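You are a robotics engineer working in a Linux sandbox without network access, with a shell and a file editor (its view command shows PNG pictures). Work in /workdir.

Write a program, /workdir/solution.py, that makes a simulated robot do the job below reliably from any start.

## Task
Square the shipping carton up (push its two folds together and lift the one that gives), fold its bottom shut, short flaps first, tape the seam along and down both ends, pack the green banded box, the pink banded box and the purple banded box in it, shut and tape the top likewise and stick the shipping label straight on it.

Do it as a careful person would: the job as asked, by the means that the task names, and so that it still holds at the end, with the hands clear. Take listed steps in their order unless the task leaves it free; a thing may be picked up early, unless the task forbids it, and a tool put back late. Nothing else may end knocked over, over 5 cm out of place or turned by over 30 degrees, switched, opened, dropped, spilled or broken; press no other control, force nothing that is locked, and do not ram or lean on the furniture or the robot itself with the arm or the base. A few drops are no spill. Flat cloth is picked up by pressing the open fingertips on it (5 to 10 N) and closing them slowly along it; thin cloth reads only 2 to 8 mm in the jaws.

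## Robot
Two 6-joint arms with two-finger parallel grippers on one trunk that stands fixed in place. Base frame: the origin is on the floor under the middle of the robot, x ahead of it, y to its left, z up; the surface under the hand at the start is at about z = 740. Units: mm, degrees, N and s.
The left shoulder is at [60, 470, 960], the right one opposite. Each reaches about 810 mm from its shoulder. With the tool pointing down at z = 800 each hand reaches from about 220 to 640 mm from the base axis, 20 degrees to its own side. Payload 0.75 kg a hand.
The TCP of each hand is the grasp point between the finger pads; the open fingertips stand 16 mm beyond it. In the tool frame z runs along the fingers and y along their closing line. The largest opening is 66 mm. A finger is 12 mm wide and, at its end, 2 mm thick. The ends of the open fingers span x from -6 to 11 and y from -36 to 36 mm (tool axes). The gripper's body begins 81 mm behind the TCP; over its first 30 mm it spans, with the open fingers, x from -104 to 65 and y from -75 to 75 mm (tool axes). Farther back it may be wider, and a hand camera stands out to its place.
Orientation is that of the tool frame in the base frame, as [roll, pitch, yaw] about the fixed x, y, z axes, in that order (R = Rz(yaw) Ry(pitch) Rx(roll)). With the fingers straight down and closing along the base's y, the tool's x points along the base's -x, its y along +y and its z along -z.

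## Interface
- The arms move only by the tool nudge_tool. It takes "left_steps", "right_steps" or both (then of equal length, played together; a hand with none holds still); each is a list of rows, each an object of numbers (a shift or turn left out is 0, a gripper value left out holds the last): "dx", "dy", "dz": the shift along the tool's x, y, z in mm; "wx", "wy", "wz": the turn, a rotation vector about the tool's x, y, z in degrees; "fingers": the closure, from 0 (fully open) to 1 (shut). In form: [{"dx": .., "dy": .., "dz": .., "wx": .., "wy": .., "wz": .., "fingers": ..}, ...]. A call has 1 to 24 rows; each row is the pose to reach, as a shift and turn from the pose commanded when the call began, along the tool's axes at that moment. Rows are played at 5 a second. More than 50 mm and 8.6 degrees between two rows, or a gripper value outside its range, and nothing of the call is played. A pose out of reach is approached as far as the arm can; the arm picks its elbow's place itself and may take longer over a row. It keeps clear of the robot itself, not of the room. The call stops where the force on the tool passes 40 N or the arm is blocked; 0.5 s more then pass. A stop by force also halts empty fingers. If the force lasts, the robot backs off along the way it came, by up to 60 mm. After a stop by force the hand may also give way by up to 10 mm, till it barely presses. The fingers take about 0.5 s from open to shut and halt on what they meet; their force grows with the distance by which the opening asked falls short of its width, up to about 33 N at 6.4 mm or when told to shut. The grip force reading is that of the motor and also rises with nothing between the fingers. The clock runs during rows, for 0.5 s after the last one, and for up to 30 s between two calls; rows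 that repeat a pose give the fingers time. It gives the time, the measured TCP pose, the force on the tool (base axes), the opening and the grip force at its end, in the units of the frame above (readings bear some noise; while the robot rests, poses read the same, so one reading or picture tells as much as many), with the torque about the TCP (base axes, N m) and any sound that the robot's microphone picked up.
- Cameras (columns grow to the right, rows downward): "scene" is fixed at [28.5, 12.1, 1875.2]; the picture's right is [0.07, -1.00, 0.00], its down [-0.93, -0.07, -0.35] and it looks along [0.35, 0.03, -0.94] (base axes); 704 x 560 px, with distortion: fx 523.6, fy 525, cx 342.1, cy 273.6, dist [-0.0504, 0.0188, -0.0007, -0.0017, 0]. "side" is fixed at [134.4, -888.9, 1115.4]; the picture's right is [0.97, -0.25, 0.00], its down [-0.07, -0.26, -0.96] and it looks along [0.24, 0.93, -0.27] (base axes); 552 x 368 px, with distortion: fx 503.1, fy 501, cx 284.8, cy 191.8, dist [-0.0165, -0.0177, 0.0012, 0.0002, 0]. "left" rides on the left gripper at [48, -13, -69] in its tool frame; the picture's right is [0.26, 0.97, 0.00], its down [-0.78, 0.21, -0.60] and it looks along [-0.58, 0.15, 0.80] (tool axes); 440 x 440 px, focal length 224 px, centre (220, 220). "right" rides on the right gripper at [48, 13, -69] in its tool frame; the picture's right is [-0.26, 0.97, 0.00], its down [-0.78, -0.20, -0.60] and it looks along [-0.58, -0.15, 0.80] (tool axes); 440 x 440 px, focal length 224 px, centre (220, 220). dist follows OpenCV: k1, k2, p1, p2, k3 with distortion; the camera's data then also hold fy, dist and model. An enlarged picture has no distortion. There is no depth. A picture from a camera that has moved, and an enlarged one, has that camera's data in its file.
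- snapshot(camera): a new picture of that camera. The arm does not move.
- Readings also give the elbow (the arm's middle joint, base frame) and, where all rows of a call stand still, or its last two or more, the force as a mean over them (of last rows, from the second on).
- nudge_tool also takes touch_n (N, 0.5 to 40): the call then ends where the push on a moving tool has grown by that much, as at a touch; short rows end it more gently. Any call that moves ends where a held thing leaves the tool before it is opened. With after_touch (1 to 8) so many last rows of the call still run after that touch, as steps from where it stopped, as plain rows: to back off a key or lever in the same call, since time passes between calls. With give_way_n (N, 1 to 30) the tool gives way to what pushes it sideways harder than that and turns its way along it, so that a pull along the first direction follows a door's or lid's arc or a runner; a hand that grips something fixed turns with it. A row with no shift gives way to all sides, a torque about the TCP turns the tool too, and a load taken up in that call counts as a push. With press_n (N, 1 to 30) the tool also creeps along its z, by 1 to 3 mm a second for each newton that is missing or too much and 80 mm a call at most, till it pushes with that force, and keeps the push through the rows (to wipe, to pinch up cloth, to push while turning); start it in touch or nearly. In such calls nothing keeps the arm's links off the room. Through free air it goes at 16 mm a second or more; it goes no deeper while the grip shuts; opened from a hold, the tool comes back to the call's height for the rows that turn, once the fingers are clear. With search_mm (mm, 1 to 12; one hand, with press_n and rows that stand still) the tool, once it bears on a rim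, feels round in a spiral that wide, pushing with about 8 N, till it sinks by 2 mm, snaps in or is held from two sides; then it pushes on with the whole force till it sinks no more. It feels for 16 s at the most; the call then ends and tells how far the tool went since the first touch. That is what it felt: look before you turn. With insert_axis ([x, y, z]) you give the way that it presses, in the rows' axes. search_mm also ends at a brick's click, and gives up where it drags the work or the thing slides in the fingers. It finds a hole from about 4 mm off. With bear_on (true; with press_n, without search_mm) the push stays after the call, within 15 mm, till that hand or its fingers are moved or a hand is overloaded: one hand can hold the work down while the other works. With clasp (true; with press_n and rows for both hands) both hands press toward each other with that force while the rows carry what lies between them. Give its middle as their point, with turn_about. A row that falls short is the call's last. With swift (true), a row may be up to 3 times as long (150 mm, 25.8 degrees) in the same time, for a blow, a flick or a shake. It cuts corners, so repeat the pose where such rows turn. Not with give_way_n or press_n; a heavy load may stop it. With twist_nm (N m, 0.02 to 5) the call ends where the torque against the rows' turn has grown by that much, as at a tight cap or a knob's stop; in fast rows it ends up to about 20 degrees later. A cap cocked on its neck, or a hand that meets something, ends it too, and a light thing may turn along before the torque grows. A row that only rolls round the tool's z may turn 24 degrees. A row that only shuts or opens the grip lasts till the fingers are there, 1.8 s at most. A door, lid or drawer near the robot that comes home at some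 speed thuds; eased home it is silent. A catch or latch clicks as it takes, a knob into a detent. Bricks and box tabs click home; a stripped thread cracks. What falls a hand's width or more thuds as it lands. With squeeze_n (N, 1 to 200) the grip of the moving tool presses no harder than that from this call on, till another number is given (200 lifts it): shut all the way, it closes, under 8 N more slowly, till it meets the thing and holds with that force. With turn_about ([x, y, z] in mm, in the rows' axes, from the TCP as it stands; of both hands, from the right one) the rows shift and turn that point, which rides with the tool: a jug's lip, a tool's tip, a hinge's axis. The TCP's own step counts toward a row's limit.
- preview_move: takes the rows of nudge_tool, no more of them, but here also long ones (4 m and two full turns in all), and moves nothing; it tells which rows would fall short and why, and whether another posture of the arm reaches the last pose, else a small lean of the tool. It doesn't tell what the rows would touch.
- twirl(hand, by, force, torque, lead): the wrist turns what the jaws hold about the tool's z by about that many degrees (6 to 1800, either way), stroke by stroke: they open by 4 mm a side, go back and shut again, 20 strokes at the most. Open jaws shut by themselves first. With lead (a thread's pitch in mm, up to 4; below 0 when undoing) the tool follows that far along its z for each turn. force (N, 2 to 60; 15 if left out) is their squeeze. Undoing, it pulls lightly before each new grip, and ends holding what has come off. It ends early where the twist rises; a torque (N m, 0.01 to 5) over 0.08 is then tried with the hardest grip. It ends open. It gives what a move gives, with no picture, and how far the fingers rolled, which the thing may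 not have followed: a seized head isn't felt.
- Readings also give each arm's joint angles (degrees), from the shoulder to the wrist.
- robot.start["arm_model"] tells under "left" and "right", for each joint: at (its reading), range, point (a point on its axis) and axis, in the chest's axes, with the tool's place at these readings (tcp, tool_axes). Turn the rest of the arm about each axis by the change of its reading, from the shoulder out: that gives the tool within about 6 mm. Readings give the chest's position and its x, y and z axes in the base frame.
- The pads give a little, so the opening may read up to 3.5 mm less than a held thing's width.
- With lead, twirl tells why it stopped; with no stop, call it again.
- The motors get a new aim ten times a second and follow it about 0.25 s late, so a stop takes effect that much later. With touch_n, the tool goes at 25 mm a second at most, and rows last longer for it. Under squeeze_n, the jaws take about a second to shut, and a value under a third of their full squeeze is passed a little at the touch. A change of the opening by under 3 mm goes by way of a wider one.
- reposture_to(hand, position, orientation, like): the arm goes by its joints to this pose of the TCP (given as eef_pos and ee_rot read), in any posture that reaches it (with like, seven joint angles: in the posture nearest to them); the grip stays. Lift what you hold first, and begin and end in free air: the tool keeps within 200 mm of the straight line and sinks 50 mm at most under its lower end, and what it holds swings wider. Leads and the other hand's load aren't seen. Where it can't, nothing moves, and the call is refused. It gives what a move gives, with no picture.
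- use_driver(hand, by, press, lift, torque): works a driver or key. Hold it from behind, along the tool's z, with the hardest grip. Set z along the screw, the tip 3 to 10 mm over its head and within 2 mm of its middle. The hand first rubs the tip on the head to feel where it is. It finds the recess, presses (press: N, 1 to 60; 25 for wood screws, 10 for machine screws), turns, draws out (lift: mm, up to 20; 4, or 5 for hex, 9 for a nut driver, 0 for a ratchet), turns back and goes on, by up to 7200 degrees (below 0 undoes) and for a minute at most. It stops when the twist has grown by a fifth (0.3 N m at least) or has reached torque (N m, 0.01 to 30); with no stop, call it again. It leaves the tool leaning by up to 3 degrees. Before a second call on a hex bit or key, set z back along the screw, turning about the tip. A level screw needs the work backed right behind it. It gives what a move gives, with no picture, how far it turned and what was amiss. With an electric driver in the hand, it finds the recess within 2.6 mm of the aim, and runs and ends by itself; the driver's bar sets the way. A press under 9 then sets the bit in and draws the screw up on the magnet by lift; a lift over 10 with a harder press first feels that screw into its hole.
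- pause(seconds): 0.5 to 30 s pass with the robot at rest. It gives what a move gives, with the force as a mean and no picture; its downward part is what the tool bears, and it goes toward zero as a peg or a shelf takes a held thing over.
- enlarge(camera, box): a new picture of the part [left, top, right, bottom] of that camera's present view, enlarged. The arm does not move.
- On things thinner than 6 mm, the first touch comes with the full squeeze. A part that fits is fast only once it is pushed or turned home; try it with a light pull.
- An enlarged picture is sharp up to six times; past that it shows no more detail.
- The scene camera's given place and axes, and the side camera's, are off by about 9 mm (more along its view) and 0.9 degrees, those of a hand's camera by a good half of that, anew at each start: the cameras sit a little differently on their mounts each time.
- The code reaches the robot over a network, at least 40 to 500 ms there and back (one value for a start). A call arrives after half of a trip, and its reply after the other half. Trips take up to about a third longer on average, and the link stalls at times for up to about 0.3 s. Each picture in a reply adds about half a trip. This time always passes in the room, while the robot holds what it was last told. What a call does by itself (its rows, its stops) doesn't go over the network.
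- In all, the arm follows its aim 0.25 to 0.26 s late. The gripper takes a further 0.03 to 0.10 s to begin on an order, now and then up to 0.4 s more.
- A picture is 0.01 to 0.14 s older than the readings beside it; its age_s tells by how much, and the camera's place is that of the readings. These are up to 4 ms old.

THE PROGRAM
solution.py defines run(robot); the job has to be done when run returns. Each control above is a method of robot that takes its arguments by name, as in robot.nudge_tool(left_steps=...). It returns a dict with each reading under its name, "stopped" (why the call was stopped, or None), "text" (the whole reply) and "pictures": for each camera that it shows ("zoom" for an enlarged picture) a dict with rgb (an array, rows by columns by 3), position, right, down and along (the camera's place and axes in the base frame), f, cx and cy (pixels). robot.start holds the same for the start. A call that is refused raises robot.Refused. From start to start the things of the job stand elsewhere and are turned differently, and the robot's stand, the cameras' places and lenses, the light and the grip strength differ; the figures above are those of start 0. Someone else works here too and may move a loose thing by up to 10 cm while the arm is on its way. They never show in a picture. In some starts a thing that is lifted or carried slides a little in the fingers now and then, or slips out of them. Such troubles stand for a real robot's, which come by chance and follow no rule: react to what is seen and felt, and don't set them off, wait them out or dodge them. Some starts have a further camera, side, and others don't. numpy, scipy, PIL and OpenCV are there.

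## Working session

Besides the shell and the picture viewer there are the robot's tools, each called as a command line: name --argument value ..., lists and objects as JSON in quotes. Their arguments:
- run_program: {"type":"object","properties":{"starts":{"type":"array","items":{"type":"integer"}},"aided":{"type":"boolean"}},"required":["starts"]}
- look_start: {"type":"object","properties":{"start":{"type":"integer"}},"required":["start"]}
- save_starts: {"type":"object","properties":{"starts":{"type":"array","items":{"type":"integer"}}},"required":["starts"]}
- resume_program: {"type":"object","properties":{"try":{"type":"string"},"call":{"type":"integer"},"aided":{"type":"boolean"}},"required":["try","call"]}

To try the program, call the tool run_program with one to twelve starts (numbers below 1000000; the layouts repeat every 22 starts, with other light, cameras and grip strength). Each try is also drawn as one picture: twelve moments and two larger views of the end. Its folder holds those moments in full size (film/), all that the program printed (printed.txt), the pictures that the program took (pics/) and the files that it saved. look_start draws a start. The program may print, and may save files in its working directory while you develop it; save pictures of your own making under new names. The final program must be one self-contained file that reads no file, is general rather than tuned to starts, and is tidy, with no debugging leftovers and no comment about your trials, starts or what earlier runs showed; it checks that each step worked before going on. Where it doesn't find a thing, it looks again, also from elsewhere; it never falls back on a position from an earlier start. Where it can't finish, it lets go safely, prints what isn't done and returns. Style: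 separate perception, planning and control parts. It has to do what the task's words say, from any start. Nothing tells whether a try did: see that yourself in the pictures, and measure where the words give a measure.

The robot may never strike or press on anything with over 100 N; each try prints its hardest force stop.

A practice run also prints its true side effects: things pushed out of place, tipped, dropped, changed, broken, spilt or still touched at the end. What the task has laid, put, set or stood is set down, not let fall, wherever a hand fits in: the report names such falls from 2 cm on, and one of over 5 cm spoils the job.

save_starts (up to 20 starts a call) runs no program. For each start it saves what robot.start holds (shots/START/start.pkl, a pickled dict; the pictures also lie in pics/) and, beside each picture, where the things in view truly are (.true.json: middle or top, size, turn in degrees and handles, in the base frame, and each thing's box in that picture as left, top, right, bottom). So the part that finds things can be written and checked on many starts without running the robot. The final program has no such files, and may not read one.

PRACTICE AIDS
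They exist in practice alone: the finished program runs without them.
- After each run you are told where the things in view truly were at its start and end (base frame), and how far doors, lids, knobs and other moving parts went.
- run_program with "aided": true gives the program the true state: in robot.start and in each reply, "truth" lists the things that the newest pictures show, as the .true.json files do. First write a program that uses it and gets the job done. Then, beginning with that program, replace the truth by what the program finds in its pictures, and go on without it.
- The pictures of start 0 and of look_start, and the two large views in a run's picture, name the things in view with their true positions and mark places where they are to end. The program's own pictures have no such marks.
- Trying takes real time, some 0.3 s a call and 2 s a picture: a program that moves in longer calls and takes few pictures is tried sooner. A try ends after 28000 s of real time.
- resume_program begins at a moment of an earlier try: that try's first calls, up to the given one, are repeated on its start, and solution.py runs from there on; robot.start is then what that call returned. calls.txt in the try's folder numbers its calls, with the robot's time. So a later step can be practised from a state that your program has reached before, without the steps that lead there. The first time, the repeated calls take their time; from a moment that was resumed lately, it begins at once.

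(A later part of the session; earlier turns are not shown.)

```bash
cd /workdir && ls && wc -l src/* exp/*
```

```text
dry.py
exp
kin.py
lg.sh
lint.py
mk.sh
mm.py
mont.py
off.py
old
pics
pv.sh
runs
shots
solution.py
src
start0
tmp
tr.py
  164 src/a_geometry.py
  118 src/b_things.py
  264 src/c_perception.py
  317 src/d_planning.py
  257 src/e_motion.py
  436 src/f_job.py
   17 exp/collect.py
   92 exp/dbg.py
 1665 total
```

```bash
cd /workdir && cat mk.sh lg.sh exp/dbg.py off.py
```

```text
#!/bin/bash
# mk.sh "exp files" ["stages"] [run-dir-prefix stage]
cd /workdir; cat src/[a-y]_*.py exp/dbg.py $(for e in $1; do echo exp/$e.py; done) > solution.py
[ -n "$2" ] && echo "STAGES='$2'" >> solution.py
if [ -n "$3" ]; then f=$(ls runs/$3*/ck_$4.txt); echo "RESUME='$(cut -d' ' -f2 $f)'" >> solution.py; echo resume $(dirname $f) call $(cut -d' ' -f1 $f); else echo "RESUME=None" >> solution.py; fi
python3 lint.py solution.py
#!/bin/bash
# lg.sh run-glob [from-pattern] [to-pattern] [all] : key lines (or all) of runs' logs
for d in runs/$1; do echo "-- $d"; sed -n "/${2:-====}/,/${3:-XXXX}/p" $d/log.txt | grep "${4:->>}" | sed 's/^>> *//; s/ q .*//; s/ w6[56]\..//; s/np.float64//g; s/\(\.[0-9]\)[0-9]\{3,\}/\1/g; s/  */ /g' | cut -c1-170; done

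# ---- debugging aids (never in the final program)
import pickle, json, time, base64, io
np.set_printoptions(precision=1, suppress=True, linewidth=250)
_L = []
def log(*a):
    if not _L: _L.append(open('log.txt', 'w', buffering=1))
    print(*a, file=_L[0])
class Spy:
    def __init__(s, robot):
        s.r = robot; s.start = robot.start; s.Refused = robot.Refused; s.T = {}; s.fresh = set(); s.n = 0; s.pic=None
        s.cams = dict(robot.start.get('pictures', {})); s.note(robot.start)
    def note(s, r):
        if r.get('pictures'): s.fresh=set()
        for x in r.get('truth') or []:
            n = x['name'].replace('shipping ', '').replace('carton ', ''); s.T[n] = x; s.fresh.add(n)
        for k, c in r.get('pictures', {}).items(): s.cams[k] = s.pic = c
        return r
    def __getattr__(s, k):
        f = getattr(s.r, k)
        def g(**kw):
            s.n += 1
            return s.note(f(**kw))
        return g
_play = Motion.play
def play(self, rows, free):
    want = {h: rows[h][-1].pose for h in rows}
    ok = _play(self, rows, free)
    for h in rows:
        a = self.arms[h]; t = want[h] @ vec(0, 0, TIP)
        log('  #%d t%.0f %s tip' % (self.robot.n, self.reply['time'], h[0]), *t.round().astype(int), 'err', *(a.tip - t).round(1), 'r%.1f' % a.pose.gap(want[h])[1], 'F', *a.force.round().astype(int), 'w%.1f' % a.width, 'q', *a.angles.round().astype(int))
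    extra = [l[:170] for l in self.reply['text'].split('\n') if not l.startswith(('time', 'left_', 'right_', 'chest', 'right joints', 'left joints', 'truth', 'stops so far'))]
    if extra: log('     !!' if ok and 'heard' in extra[0] else '>>   !! #%d'%self.robot.n, extra)
    return ok
Motion.play = play
def true_box(T):
    th=[v['now'] if 'back' not in k else 180-v['now'] for k,v in T.items() if k.endswith('wall')]; th=np.mean(th) if th else 90
    u=vec(-cos(th),sin(th),0); A=vec(120,0,0)-82.5*u; B=A-[240,0,0]
    W={'front':((A+B)/2,-Y),'back':((A+B)/2+165*u,Y),'left':(A+82.5*u,vec(sin(th),cos(th),0)),'right':(B+82.5*u,-vec(sin(th),cos(th),0))}
    a,b=[],[]
    for w,(c,n) in W.items():
        k='carton' if w=='front' else w+' wall'
        if k in T: a.append(c+1.75*n); b.append(T[k]['centre'])
        for e,s in (('top',1),('bottom',-1)):
            k='%s %s flap'%(w,e)
            if k in T:
                f=T[k]['now']; h=64.5 if w in('front','back') else 60.7
                a.append(c+s*h*Z+42*(s*Z*cos(f)-n*sin(f))+1.75*n); b.append(T[k]['centre'])
    if len(a)<4: return None,th
    a,b=np.array(a),np.array(b); R=Rotation.align_vectors(b-b.mean(0),a-a.mean(0))[0].as_matrix(); return Pose(b.mean(0)-R@a.mean(0),R),th
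def tell(r):
    T={k:r.T[k] for k in r.fresh}; K,th=true_box(T); o=[]
    if K is not None: o+=[K.p,'az %.1f'%heading(K.R[:,0]),'up',(K.R[:,2]*100).round().astype(int),'th %.0f'%th,' '.join('%s=%.0f'%(k[:2]+k.split()[1][0].upper(),v['now']) for k,v in sorted(T.items(),key=lambda kv:kv[0].split()[1:2]+[kv[0]]) if 'flap' in k and abs(v['now'])>2)]
    return o
def _keep(f):
    def g(self,*a):
        v=f(self,*a); r=self.motion.robot; p=dict(r.pic); p['rgb']=cv2.imencode('.png',p['rgb'])[1]
        pickle.dump(dict(stage=NOW[0],kind=f.__name__,args=a,pic=p,cam=(v.camera.p,v.camera.R),hidden=cv2.imencode('.png',v.hidden)[1],T={k:r.T[k] for k in r.fresh},
            arms={h:(x.angles,x.offset,x.width,x.pose.p,x.pose.R) for h,x in self.motion.arms.items()},mounts={h:(x.p,x.R) for h,x in self.mounts.items()}),open('view_%03d.pkl'%r.n,'wb'))
        if f.__name__=='scene' and r.fresh: log('>>     #%d true'%r.n,*tell(r))
        return v
    return g
Eyes.scene=_keep(Eyes.scene); Eyes.hand=_keep(Eyes.hand); NOW=['']
class Pk(pickle.Pickler):
    def persistent_id(s,o):
        if isinstance(o,Spy): return ('spy',0)
        if isinstance(o,View): return ('View',dict(o.__dict__,logs=None,hidden=o.hidden.shape))
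        if not isinstance(o,type) and type(o).__name__ in globals() and globals()[type(o).__name__] is type(o) and type(o) is not Rotation: return (type(o).__name__,o.__dict__)
def dumps(o):
    b=io.BytesIO(); Pk(b).dump(o); return base64.b64encode(b.getvalue()).decode()
class Unp(pickle.Unpickler):
    def persistent_load(s,i):
        o=object.__new__(globals()[i[0]]); o.__dict__.update(i[1])
        if i[0]=='View': o.hidden=np.zeros(o.hidden,np.uint8)
        return o
def restore(r):
    name,n,arms,eyes,rest=Unp(io.BytesIO(base64.b64decode(RESUME))).load(); r.n=n
    job=object.__new__(Job); m=job.motion=Motion(r); job.left,job.right=m.left,m.right; job.eyes=object.__new__(Eyes); job.eyes.motion=m
    job.eyes.__dict__.update(eyes); job.__dict__.update(rest)
    for h in HANDS: m.arms[h].__dict__.update(arms[h])
    return job,name
def run(robot):
    r=Spy(robot); todo=(STAGES or ALL).split()
    if RESUME: job,name=restore(r); todo=todo[todo.index(name)+1:]
    else: job=Job(r)
    for f in todo:
        log('>> ====',f,'#%d'%r.n,'t%.0f'%job.motion.reply['time']); NOW[0]=f
        try: getattr(Job,f.rstrip('23'),globals().get(f))(job)
        except Trouble as e: log('>> TROUBLE',e); print('TROUBLE in',f,e); break
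        open('ck_%s.txt'%f,'w').write('%d %s'%(r.n,dumps((f,r.n,{h:a.__dict__ for h,a in job.motion.arms.items()},{k:v for k,v in job.eyes.__dict__.items() if k!='motion'},{k:v for k,v in job.__dict__.items() if k not in('motion','eyes','left','right')}))))
ALL='calibrate survey lay_out square stand fold_bottom_shorts fold_bottom_longs over take_gun tape put_gun_back back flip pack fold_top over2 take_gun2 tape2 put_gun_back2 take_label stick_label last'
STAGES=''
# offline access to the views saved by runs
import glob,os,sys
os.chdir('/workdir')
exec(''.join(open(f).read() for f in sorted(glob.glob('/workdir/src/[a-y]_*.py')))+open('/workdir/exp/dbg.py').read())
log=print
def load(f):
    d=pickle.load(open(f,'rb')); d['pic']['rgb']=cv2.imdecode(d['pic']['rgb'],1); v=View(d['pic'],Pose(*d['cam'])); v.hidden=cv2.imdecode(d['hidden'],0); d['view']=v; d['name']=f.split('/')[-2][:3]+'_'+f.split('/')[-2][9:]+'#'+f[-7:-4]; return d
def views(pat,stage=None,kind=None):
    D=[load(f) for f in sorted(glob.glob('runs/%s/view_*.pkl'%pat))]
    return [d for d in D if (not stage or d['stage'] in stage.split()) and (not kind or d['kind']==kind)]
def draw(d,solids=None,h=360,text=''):
    v=d['view']; im=d['pic']['rgb'][...,::-1].copy(); im[v.hidden>0]=im[v.hidden>0]//2+np.uint8([60,0,0]); s=h/im.shape[0]; im=cv2.resize(im,None,fx=s,fy=s,interpolation=cv2.INTER_AREA if s<1 else cv2.INTER_CUBIC)
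    if solids:
        o=Outline(v,solids)
        for u in v.project(o.points(np.vstack(solids))): cv2.circle(im,tuple((((u+.5)*s-.5)*8).clip(-1e5,1e5).round().astype(int).tolist()),7,(0,255,255),-1,16,3)
    cv2.putText(im,d['name']+' '+text,(3,14),0,.45,(255,255,0)); return im
def show(ims,cols):
    from mont import mont
    cv2.imwrite('tmp/v.png',mont(ims,cols))
def shots_of(pat):
    D=views(pat,'calibrate'); sc=[d for d in D if d['kind']=='scene'][-1]; H=[d for d in D if d['kind']=='hand']
    return sc,H,[HandShot(d['args'][0],d['view'],d['arms'][d['args'][0]][0],Pose(*d['mounts'][d['args'][0]])) for d in H]
```

```bash
cd /workdir && cat src/a_geometry.py src/b_things.py
```

```text
from functools import lru_cache

import cv2
import numpy as np
from scipy.optimize import least_squares
from scipy.spatial.transform import Rotation

# ---------------------------------------------------------------------------
# Geometry and kinematics (mm, degrees, base frame)
# ---------------------------------------------------------------------------
HANDS = ("left", "right")
X, Y, Z = np.eye(3)
TABLE = 740.0
TIP = 16.0                      # the fingertips beyond the TCP
UPPER_ARM = np.array([60.0, 0.0, 300.0])
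FOREARM, WRIST = 300.0, 200.0
SHOULDER = {"left": np.array([60.0, 470.0, 960.0]), "right": np.array([60.0, -470.0, 960.0])}
MIRROR = {"left": -1.0, "right": 1.0}
JOINT_LOW = np.array([-175.0, -104.0, 2.0, -175.0, -105.0, -175.0])
JOINT_HIGH = np.array([175.0, 70.0, 178.0, 175.0, 126.0, 175.0])
FLANGE = np.array([[0.0, 0.0, 1.0], [0.0, 1.0, 0.0], [-1.0, 0.0, 0.0]])


class Trouble(Exception):
    """A step of the job could not be done."""


def vec(*values):
    return np.array(values, float)


def unit(v):
    return np.asarray(v, float) / np.linalg.norm(v)


def sin(deg):
    return np.sin(np.radians(deg))


def cos(deg):
    return np.cos(np.radians(deg))


def heading(v):
    return np.degrees(np.arctan2(v[1], v[0]))


def wrap(deg, period=360.0):
    return (deg + period / 2) % period - period / 2


def rot_x(deg):
    c, s = cos(deg), sin(deg)
    return np.array([[1, 0, 0], [0, c, -s], [0, s, c]])


def rot_y(deg):
    c, s = cos(deg), sin(deg)
    return np.array([[c, 0, s], [0, 1, 0], [-s, 0, c]])


def rot_z(deg):
    c, s = cos(deg), sin(deg)
    return np.array([[c, -s, 0], [s, c, 0], [0, 0, 1]])


def from_rotvec(deg):
    return cv2.Rodrigues(np.radians(np.asarray(deg, float)))[0]


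def to_rotvec(R):
    return Rotation.from_matrix(R).as_rotvec(degrees=True)


def aim(azimuth, down, roll=0.0):
    """Tool axes with the fingers toward an azimuth and so far below level; at roll 0 they close level."""
    return rot_z(azimuth) @ rot_y(90 + down) @ rot_z(roll)


class Pose:
    """A place and three axes."""

    def __init__(self, p=(0, 0, 0), R=None):
        self.p = np.array(p, float)
        self.R = np.eye(3) if R is None else np.array(R, float)

    def __matmul__(self, other):
        if isinstance(other, Pose):
            return Pose(self.p + self.R @ other.p, self.R @ other.R)
        return self.p + np.asarray(other, float) @ self.R.T

    def inverse(self):
        return Pose(-self.R.T @ self.p, self.R.T)

    def shifted(self, d):
        return Pose(self.p + np.asarray(d, float), self.R)

    def turned(self, R, about):
        return Pose(np.asarray(about) + R @ (self.p - about), R @ self.R)

    def toward(self, other, t):
        return Pose(self.p + (other.p - self.p) * t, self.R @ from_rotvec(to_rotvec(self.R.T @ other.R) * t))

    def gap(self, other):
        return np.linalg.norm(other.p - self.p), np.linalg.norm(to_rotvec(self.R.T @ other.R))


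def tip_at(point, R, across=0.0):
    """The TCP pose that puts the fingertips (or the point `across` mm along the tool's y) on a point."""
    return Pose(np.asarray(point, float) - R @ vec(0, across, TIP), R)


def arm_points(hand, q):
    """The elbow, the wrist's centre and the tool's axes."""
    s = MIRROR[hand]
    upper = rot_z(s * q[0]) @ rot_y(q[1])
    fore = upper @ rot_y(q[2] - 90)
    elbow = SHOULDER[hand] + upper @ UPPER_ARM
    return elbow, elbow + fore[:, 0] * FOREARM, fore @ rot_x(s * q[3]) @ rot_y(q[4]) @ rot_x(s * q[5]) @ FLANGE


def forward(hand, q):
    _, wrist, R = arm_points(hand, q)
    return Pose(wrist + WRIST * R[:, 2], R)


def flip_wrist(q):
    return q * vec(1, 1, 1, 1, -1, 1) + vec(0, 0, 0, 180, 0, 180)


def inverse(hand, pose, near=None):
    """The joint angles for a TCP pose, in the posture nearest to `near`; None beyond the arm's length."""
    w = pose.p - WRIST * pose.R[:, 2] - SHOULDER[hand]
    flat, reach, upper = np.hypot(w[0], w[1]), np.linalg.norm(w), np.linalg.norm(UPPER_ARM)
    c = (reach ** 2 + upper ** 2 - FOREARM ** 2) / (2 * reach * upper)
    if abs(c) > 1:
        return None
    rise = np.degrees(np.arctan2(w[2], flat) + np.arccos(c))
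    slope = heading((flat - upper * cos(rise), w[2] - upper * sin(rise)))
    lean = 90 - rise - heading((UPPER_ARM[2], UPPER_ARM[0]))
    M = (rot_z(heading(w)) @ rot_y(-slope)).T @ pose.R @ FLANGE.T
    s = MIRROR[hand]
    q = vec(s * heading(w), lean, 90 - slope - lean, s * heading((-M[2, 0], M[1, 0])),
            np.degrees(np.arccos(np.clip(M[0, 0], -1, 1))), s * heading((M[0, 2], M[0, 1])))
    if near is None:
        return q
    options = [near + wrap(c - near) for c in (q, flip_wrist(q))]
    return min(options, key=lambda c: np.abs(c - near).sum())


def jacobian(hand, q, point):
    """How a point that rides with the tool moves (mm) for one radian at each joint."""
    s = MIRROR[hand]
    elbow, wrist, R = arm_points(hand, q)
    level, along = rot_z(s * q[0]) @ Y, (wrist - elbow) / FOREARM
    bend = from_rotvec(along * s * q[3]) @ level
    joints = ((s * Z, SHOULDER[hand]), (level, SHOULDER[hand]), (level, elbow),
              (s * along, wrist), (bend, wrist), (s * R[:, 2], wrist))
    return np.array([np.cross(axis, point - origin) for axis, origin in joints]).T


def joint_margin(q):
    return -180.0 if q is None else min((q - JOINT_LOW).min(), (JOINT_HIGH - q).min())



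# ---------------------------------------------------------------------------
# The things of the job, each as a list of convex solids (arrays of corners)
# ---------------------------------------------------------------------------
CARD = 3.5                      # thickness of the carton's board
HALF_LENGTH, HALF_WIDTH = 120.0, 82.5       # inside the walls
SHORT_HINGE, LONG_HINGE, FLAP = 60.7, 64.5, 84.0
LID = LONG_HINGE + CARD / 2     # from the carton's middle to a shut end's outer face
FLAT_SHEAR = 2.0
OPEN, SHORTS_IN, SPRUNG, SHUT = (0, 0), (90, 0), (90, 53), (90, 90)     # folds of an end's short and long flaps
BOARDS = TABLE + 6.0            # the boards on which goods and tools stand
BOX = vec(146.0, 56.0, 108.0)
BAND = 29.0                     # half the width of a box's band
LABEL = vec(114.0, 76.0)
FEEDER_TOP = 821.0
ROLLER, NOSE = vec(137, -54, 29), vec(147, -54, 0)      # of the tape gun, as it lies on its board
ROLLER_RADIUS = 13.0


def block(xs, ys, zs):
    return np.array([(x, y, z) for x in xs for y in ys for z in zs], float)


def drum(centre, radius, zs):
    return np.array([(centre[0] + radius * cos(a), centre[1] + radius * sin(a), z)
                     for a in range(0, 360, 12) for z in zs])


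def level(x, y, z, azimuth):
    return Pose((x, y, z), rot_z(azimuth))


@lru_cache(maxsize=64)
def carton_solids(shear=90.0, upper=(0, 0), lower=(0, 0)):
    """Walls and flaps about the carton's middle, x along the long walls and z through the open ends.

    `shear` is the angle between the walls; `upper` and `lower` tell how far the (short, long) flaps are folded in.
    """
    side = vec(-cos(shear), sin(shear), 0) * HALF_WIDTH
    corners = [X * HALF_LENGTH - side, X * HALF_LENGTH + side, side - X * HALF_LENGTH, -side - X * HALF_LENGTH]
    solids = []
    for k in range(4):
        a, b = corners[k], corners[(k + 1) % 4]
        half, hinge = np.linalg.norm(b - a) / 2, (SHORT_HINGE, LONG_HINGE)[k % 2]
        wall = level(*(a + b) / 2, heading(b - a) - 90)
        solids.append(wall @ block((0, CARD), (-half - CARD / 2, half + CARD / 2), (-hinge, hinge)))
        for end, folds in ((1, upper), (-1, lower)):
            flap = wall @ Pose((CARD / 2, 0, end * hinge), rot_y(-end * folds[k % 2]))
            solids.append(flap @ block((-CARD / 2, CARD / 2), (1.5 - half, half - 1.5), (0, end * FLAP)))
    return solids


def placed(pose, solids):
    return [pose @ solid for solid in solids]


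class Carton:
    """A state of the carton: the folds of its upper and lower flaps, and how far its top is rolled from the robot.

    Its place on the table is given by four numbers: x, y, azimuth and shear.
    """

    def __init__(self, upper, lower, roll=0.0):
        self.upper, self.lower, self.roll = upper, lower, roll

    def solids(self, shear):
        return np.array(carton_solids(shear, self.upper, self.lower)) @ rot_x(self.roll).T

    def pose(self, place):
        """The level frame at the carton's middle."""
        return level(place[0], place[1], TABLE - self.solids(place[3])[..., 2].min(), place[2])

    def model(self, place):
        return self.pose(place) @ self.solids(place[3])


SLEEVE = Carton(OPEN, OPEN, 90)         # as it is delivered


GUN_SOLIDS = [np.vstack([block((-152, -30), (-30.5, -10.5), (16, 42)), block((-156, -27), (-26.5, -14.5), (12, 46))]),
              drum((33, 6.5), 54, (6, 54))]
BOX_TOP = [block((-half, half), (-BOX[1] / 2, BOX[1] / 2), (BOX[2],)) for half in (BOX[0] / 2, BAND)]
LABEL_FACE = [block((-LABEL[0] / 2, LABEL[0] / 2), (-LABEL[1] / 2, LABEL[1] / 2), (0,))]


def hand_solids(width):
    """The fingers, the gripper's body and its cameras in the tool frame."""
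    fingers = [np.vstack([block((-3, 12), (s * (width / 2 - 1), s * (width / 2 + 4)), (TIP + 1,)),
                          block((-30, 30), (s * (width / 2 - 1), s * (width / 2 + 42)), (-59, -70))]) for s in (1, -1)]
    return fingers + [block((-35, 35), (-76, 76), (-81, -125)), block((35, 65), (-26, 26), (-60, -100)),
                      block((-104, -35), (-22, 22), (-96, -140))]


class Obstacle:
    """A level block, for keeping clear of it."""

    def __init__(self, pose, xs, ys, top):
        self.pose, self.low, self.high = pose, vec(xs[0], ys[0], -np.inf), vec(xs[1], ys[1], top - pose.p[2])

    def distance(self, points):
        local = (points - self.pose.p) @ self.pose.R
        beyond = np.maximum(self.low - local, local - self.high)
        return (np.linalg.norm(np.maximum(beyond, 0), axis=-1) + np.minimum(beyond.max(axis=-1), 0)).min(axis=-1)


ROBOT_PLATE = Obstacle(Pose(), (-500, 190), (-700, 700), 800)


def obstacles(boxes, gun, label):
    """What stands round the carton's working space, from the (x, y, azimuth) of the boxes, the gun and the label."""
    frames = [level(x, y, 0, azimuth) for x, y, azimuth in boxes]
    gun, label = (level(x, y, 0, azimuth) for x, y, azimuth in (gun, label))
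    return ([Obstacle(frame, (-73, 73), (-28, 28), BOARDS + BOX[2]) for frame in frames]
            + [Obstacle(frame, (-95, 95), (-50, 50), BOARDS) for frame in frames]
            + [Obstacle(gun @ level(33, 6.5, 0, turn), (-54, 54), (-22, 22), 804) for turn in (0, 45, 90, 135)]
            + [Obstacle(gun, (-156, -27), (-32, -9), 792), Obstacle(label, (-160, 190), (-75, 209), BOARDS),
               ROBOT_PLATE])
```

```bash
cd /workdir && cat src/c_perception.py
```

```text
# ---------------------------------------------------------------------------
# Perception: fitting the outlines of the things to pictures
# ---------------------------------------------------------------------------
def camera_pose(picture):
    axes = np.c_[picture["right"], picture["down"], picture["along"]]
    return Pose(picture["position"], Rotation.from_matrix(axes).as_matrix())


def nudged(pose, change):
    """A pose shifted and turned in its own axes by six small numbers."""
    return pose @ Pose(change[:3], from_rotvec(change[3:6]))


class View:
    """A picture without distortion, the pose of its camera, and which of its pixels show the robot."""

    def __init__(self, picture, camera):
        self.camera, self.focal, self.centre = camera, picture["f"], vec(picture["cx"], picture["cy"]) - 0.5
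        self.logs = np.log(cv2.GaussianBlur(picture["rgb"].astype(np.float32), (0, 0), 0.8) + 10)
        self.hidden = np.zeros(self.logs.shape[:2], np.uint8)

    def depth(self, points):
        return np.maximum((points - self.camera.p) @ self.camera.R[:, 2], 10.0)

    def project(self, points):
        across = (points - self.camera.p) @ self.camera.R[:, :2]
        return self.centre + self.focal * across / self.depth(points)[..., None]

    def cover(self, solids):
        """The pixels that these solids take up."""
        mask = np.zeros_like(self.hidden)
        for solid in solids:
            hull = cv2.convexHull(np.clip(self.project(solid) * 8, -1e5, 1e5).round().astype(np.int32))
            cv2.fillConvexPoly(mask, hull, 1, shift=3)
        return mask

    def hide(self, solids, margin):
        self.hidden |= cv2.dilate(self.cover(solids), np.ones((2 * margin + 1,) * 2, np.uint8))

    def tint(self, mix):
        """The picture as a mix of the logarithms of red, green and blue, or as all three; NaN where hidden."""
        return np.where(self.hidden[..., None], np.float32(np.nan), self.logs) @ np.float32(mix)


def contrast(inner, outer, colours):
    """The step down from a thing to its background in one tint, or the size of the step in all colours."""
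    return np.linalg.norm(inner - outer, axis=-1) if colours else inner - outer


def sample(image, pixels):
    """The values at these pixels (an array with two or three axes), NaN outside the image."""
    places = np.clip(pixels, -1e4, 1e4).astype(np.float32).reshape(len(pixels), -1, 2)
    values = cv2.remap(image, places, None, cv2.INTER_LINEAR, borderValue=(np.nan,) * 4)
    return values.reshape(pixels.shape[:-1] + image.shape[2:])


BLEED = 0.5                     # pixels by which a bright thing seems larger than it is
WARM, BLUE = (1, -0.5, -0.5), (0, 0, 1)      # tints in which a thing stands out from what is round it
ANY_COLOUR = np.eye(3)


class Outline:
    """Points along the silhouette of some solids in a view, and the edges that the picture shows near them."""

    def __init__(self, view, solids, spacing=6.0):
        self.view = view
        corners, ends, shares, start = np.vstack(solids), [], [], 0
        pixels = view.project(corners)
        for solid in solids:
            hull = start + cv2.convexHull(np.float32(pixels[start:start + len(solid)]), returnPoints=False)[:, 0]
            start += len(solid)
            for a, b in zip(hull, np.roll(hull, -1)):
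                count = int(np.linalg.norm(corners[a] - corners[b]) / spacing + 0.3)
                ends += [(a, b)] * count
                shares += list((np.arange(count) + 0.5) / max(count, 1))
        self.ends, self.shares = np.array(ends), np.array(shares)[:, None]
        along = pixels[self.ends[:, 1]] - pixels[self.ends[:, 0]]
        self.normals = along[:, ::-1] * (1, -1) / (np.linalg.norm(along, axis=1, keepdims=True) + 1e-9)
        beside = view.project(self.points(corners))[:, None] + self.normals[:, None] * vec(2, 4)[:, None]
        if np.ptp(corners[:, 2]) > 0.1:                     # a flat pattern shows its inner edges too
            self.keep(~(sample(np.float32(view.cover(solids)), beside) > 0.1).any(axis=1))
        self.total = len(self.ends)
        self.found = None

    def keep(self, chosen):
        self.ends, self.shares, self.normals = self.ends[chosen], self.shares[chosen], self.normals[chosen]

    def points(self, corners):
        return corners[self.ends[:, 0]] * (1 - self.shares) + corners[self.ends[:, 1]] * self.shares

    def seek(self, corners, image, reach):
        """Look `reach` mm to both sides of each point for the step down from the thing to its background."""
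        points = self.points(corners)
        pixels, scale = self.view.project(points), self.view.focal / self.view.depth(points)
        offsets = np.linspace(-1, 1, 61) * np.maximum(reach * scale, 2.0)[:, None]
        half = np.maximum(1.3, offsets[:, 1:2] - offsets[:, :1])
        inner, outer = (sample(image, pixels[:, None] + self.normals[:, None] * (offsets + s)[..., None])
                        for s in (-half, half))
        steps = contrast(inner, outer, image.ndim == 3)
        visible = np.isfinite(steps[:, 30])
        steps = np.nan_to_num(steps) * (1 - 0.25 * (reach > 5) * abs(np.linspace(-1, 1, 61)))
        best, rows = steps.argmax(axis=1), np.arange(len(points))
        self.visible = visible.sum()
        good = (visible | (reach > 5)) & (steps[rows, best] > 0.1) & (best > 0) & (best < 60)
        self.found = (pixels + self.normals * (offsets[rows, best][:, None] - BLEED * (image.ndim == 2)))[good]
        self.scale = scale[good]
        self.keep(good)
        return self

    def misfit(self, corners):
        """How far (mm) the points lie outside the edges that were found."""
        return ((self.view.project(self.points(corners)) - self.found) * self.normals).sum(axis=1) / self.scale


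def robust_fit(misfit, guess, prior, spread, tolerance):
    """The numbers near `prior` that make most of the misfits smaller than the tolerance."""
    def cost(x):
        errors = misfit(x)
        return np.r_[errors / np.sqrt(1 + (errors / tolerance) ** 2) / 3.0, (x - prior) / spread]
    return least_squares(cost, guess, max_nfev=8).x


class Sighting:
    """A fitted thing: its numbers, the share of its outline that was in sight and the share of that which fits."""

    def __init__(self, numbers, in_sight, fitting):
        self.numbers, self.in_sight, self.fitting = numbers, in_sight, fitting

    def sure(self, in_sight=0.45, fitting=0.55):
        return self.in_sight >= in_sight and self.fitting >= fitting


def refine(view, model, guess, spread, tint=WARM, reaches=(14, 7, 4, 3)):
    """Fit model(numbers) -> solids to the view, from a guess that is about as close as the first reach."""
    image, numbers = view.tint(tint), np.array(guess, float)
    for reach in reaches:
        solids = model(numbers)
        outline = Outline(view, solids).seek(np.vstack(solids), image, reach)
        if len(outline.ends) < 8:
            return Sighting(numbers, 0.0, 0.0)
        numbers = robust_fit(lambda x: outline.misfit(np.vstack(model(x))), numbers, guess, spread, reach / 3)
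    close = np.abs(outline.misfit(np.vstack(model(numbers)))) < 2.0
    return Sighting(numbers, outline.visible / outline.total, close.sum() / outline.visible)


def search(view, model, guess, shift, turn, tint=WARM, step=7.0, turn_step=4.0):
    """The best of the model's places (its numbers begin with x, y and azimuth) on a grid round a guess."""
    image = cv2.GaussianBlur(view.tint(tint), (0, 0), 1.0)
    offsets = np.arange(-(shift // step), shift // step + 1) * step
    grid = block(offsets, offsets, (0,))
    best = (-np.inf, None)
    for angle in np.arange(-(turn // turn_step), turn // turn_step + 1) * turn_step:
        numbers = np.array(guess, float)
        numbers[2] += angle
        solids = model(numbers)
        outline = Outline(view, solids, 12.0)
        points = outline.points(np.vstack(solids))
        pixels = view.project(points + grid[:, None])
        across = outline.normals * (0.8 * step * view.focal / view.depth(points))[:, None]
        steps = contrast(sample(image, pixels - across), sample(image, pixels + across), image.ndim == 3)
        scores = np.nan_to_num(np.tanh(steps / 0.4), nan=0.2).mean(axis=1)
        if scores.max() > best[0]:
            numbers[:2] += grid[scores.argmax(), :2]
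            best = (scores.max(), numbers)
    return best[1]


def locate(view, model, guess, spread, shift, turn, tint=WARM):
    """Find a thing that lies within `shift` mm and `turn` degrees of a guess."""
    return refine(view, model, search(view, model, guess, shift, turn, tint), spread, tint)


def flat_carton(numbers):
    return SLEEVE.model((*numbers, FLAT_SHEAR))


def locate_carton(view, carton, guess, shift, turn):
    """Find the carton; while none of its flaps is folded its shear may be far from the guess too."""
    floppy = carton.upper == carton.lower == OPEN and guess[3] > 45
    best = None
    for change in (0, -9, 9, -18, 18) if floppy else (0,):
        seen = locate(view, carton.model, guess + (0, 0, 0, change), (20, 20, 8, 8), shift, turn)
        if best is None or seen.fitting > best.fitting:
            best = seen
        if best.fitting > 0.96:
            break
    return best


def standing_on(height, solids):
    """The model of a rigid thing that stands level; its numbers are x, y and azimuth."""
    return lambda numbers: placed(level(numbers[0], numbers[1], height, numbers[2]), solids)


gun_model, box_model = standing_on(BOARDS, GUN_SOLIDS), standing_on(BOARDS, BOX_TOP)
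label_model = standing_on(FEEDER_TOP, LABEL_FACE)
# How a band's logarithms of red, green and blue differ from those of the brown beside it
BAND_TONES = {"green": vec(-0.78, -0.18, -0.15), "pink": vec(0.1, -0.05, 0.37), "purple": vec(-0.56, -0.59, 0.09)}


def spot_box(view, colour, near, shift, top=BOARDS + BOX[2]):
    """The place within `shift` of a point that looks most like the top of the box with this band, and how unlike."""
    offsets = np.arange(-shift, shift + 1, 5.0)
    grid = block(offsets, offsets, (0,))
    spots = np.vstack([block((-67, -35, 35, 67), (-22, 22), (0,)), block((-23, 0, 23), (-22, 22), (0,))])
    logs = view.tint(ANY_COLOUR)
    best = (np.inf, None)
    for angle in range(0, 180, 6):
        seen = sample(logs, view.project(level(*near[:2], top, angle) @ spots + grid[:, None]))
        brown = seen[:, :8].mean(axis=1, keepdims=True)
        errors = seen - brown - np.outer(np.arange(len(spots)) >= 8, BAND_TONES[colour])
        errors -= 0.6 * errors.mean(axis=2, keepdims=True)
        costs = np.linalg.norm(errors, axis=2).mean(axis=1) + np.maximum(0.4 - brown[:, 0] @ WARM, 0)
        costs = np.nan_to_num(costs, nan=np.inf)
        if costs.min() < best[0]:
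            best = (costs.min(), vec(*(near[:2] + grid[costs.argmin(), :2]), angle))
    return best[::-1]


class HandShot:
    """A hand camera's view, with the joint readings and the camera's stated mount."""

    def __init__(self, hand, view, angles, mount):
        self.hand, self.view, self.angles, self.mount = hand, view, angles, mount


def calibrate(scene, shots, carton):
    """How the arms and cameras differ from their stated build, from views of the flat carton, whose place is fitted too.

    Gives the carton's numbers, the scene camera's error, each hand's (base, joint offsets, mount error)
    and the share of the outlines that fits.
    """
    stated = scene.camera
    first = {"left": 9, "right": 27}
    prior = np.r_[carton, np.zeros(42)]
    arm_spread = [4.0] * 3 + [0.25] * 3 + [0.5] * 3 + [2.0] * 3 + [4.0] * 3 + [0.4] * 3
    spread = np.r_[30, 30, 3, 6, 6, 10, [0.6] * 3, arm_spread * 2]
    views = [scene] + [shot.view for shot in shots]
    images = [view.tint(WARM) for view in views]

    def errors(x):
        return {h: (nudged(Pose(SHOULDER[h]), x[k:k + 6]) @ Pose(-SHOULDER[h]), x[k + 6:k + 12], x[k + 12:k + 18])
                for h, k in first.items()}

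    def arrange(x):
        scene.camera, arms = nudged(stated, x[3:9]), errors(x)
        for shot in shots:
            base, offset, mount = arms[shot.hand]
            shot.view.camera = nudged(base @ forward(shot.hand, shot.angles + offset) @ shot.mount, mount)
        return flat_carton(x[:3])

    def misfit(x):
        corners = np.vstack(arrange(x))
        return np.concatenate([outline.misfit(corners) for outline in outlines])

    numbers = prior
    for reach in (50, 35, 20, 10, 5, 4):
        solids = arrange(numbers)
        outlines = [Outline(view, solids).seek(np.vstack(solids), image, reach) for view, image in zip(views, images)]
        numbers = robust_fit(misfit, numbers, prior, spread, reach / 2.5)
    fitting = (np.abs(misfit(numbers)) < 2.5).sum() / sum(outline.visible for outline in outlines)
    return numbers[:3], numbers[3:9], errors(numbers), fitting
```

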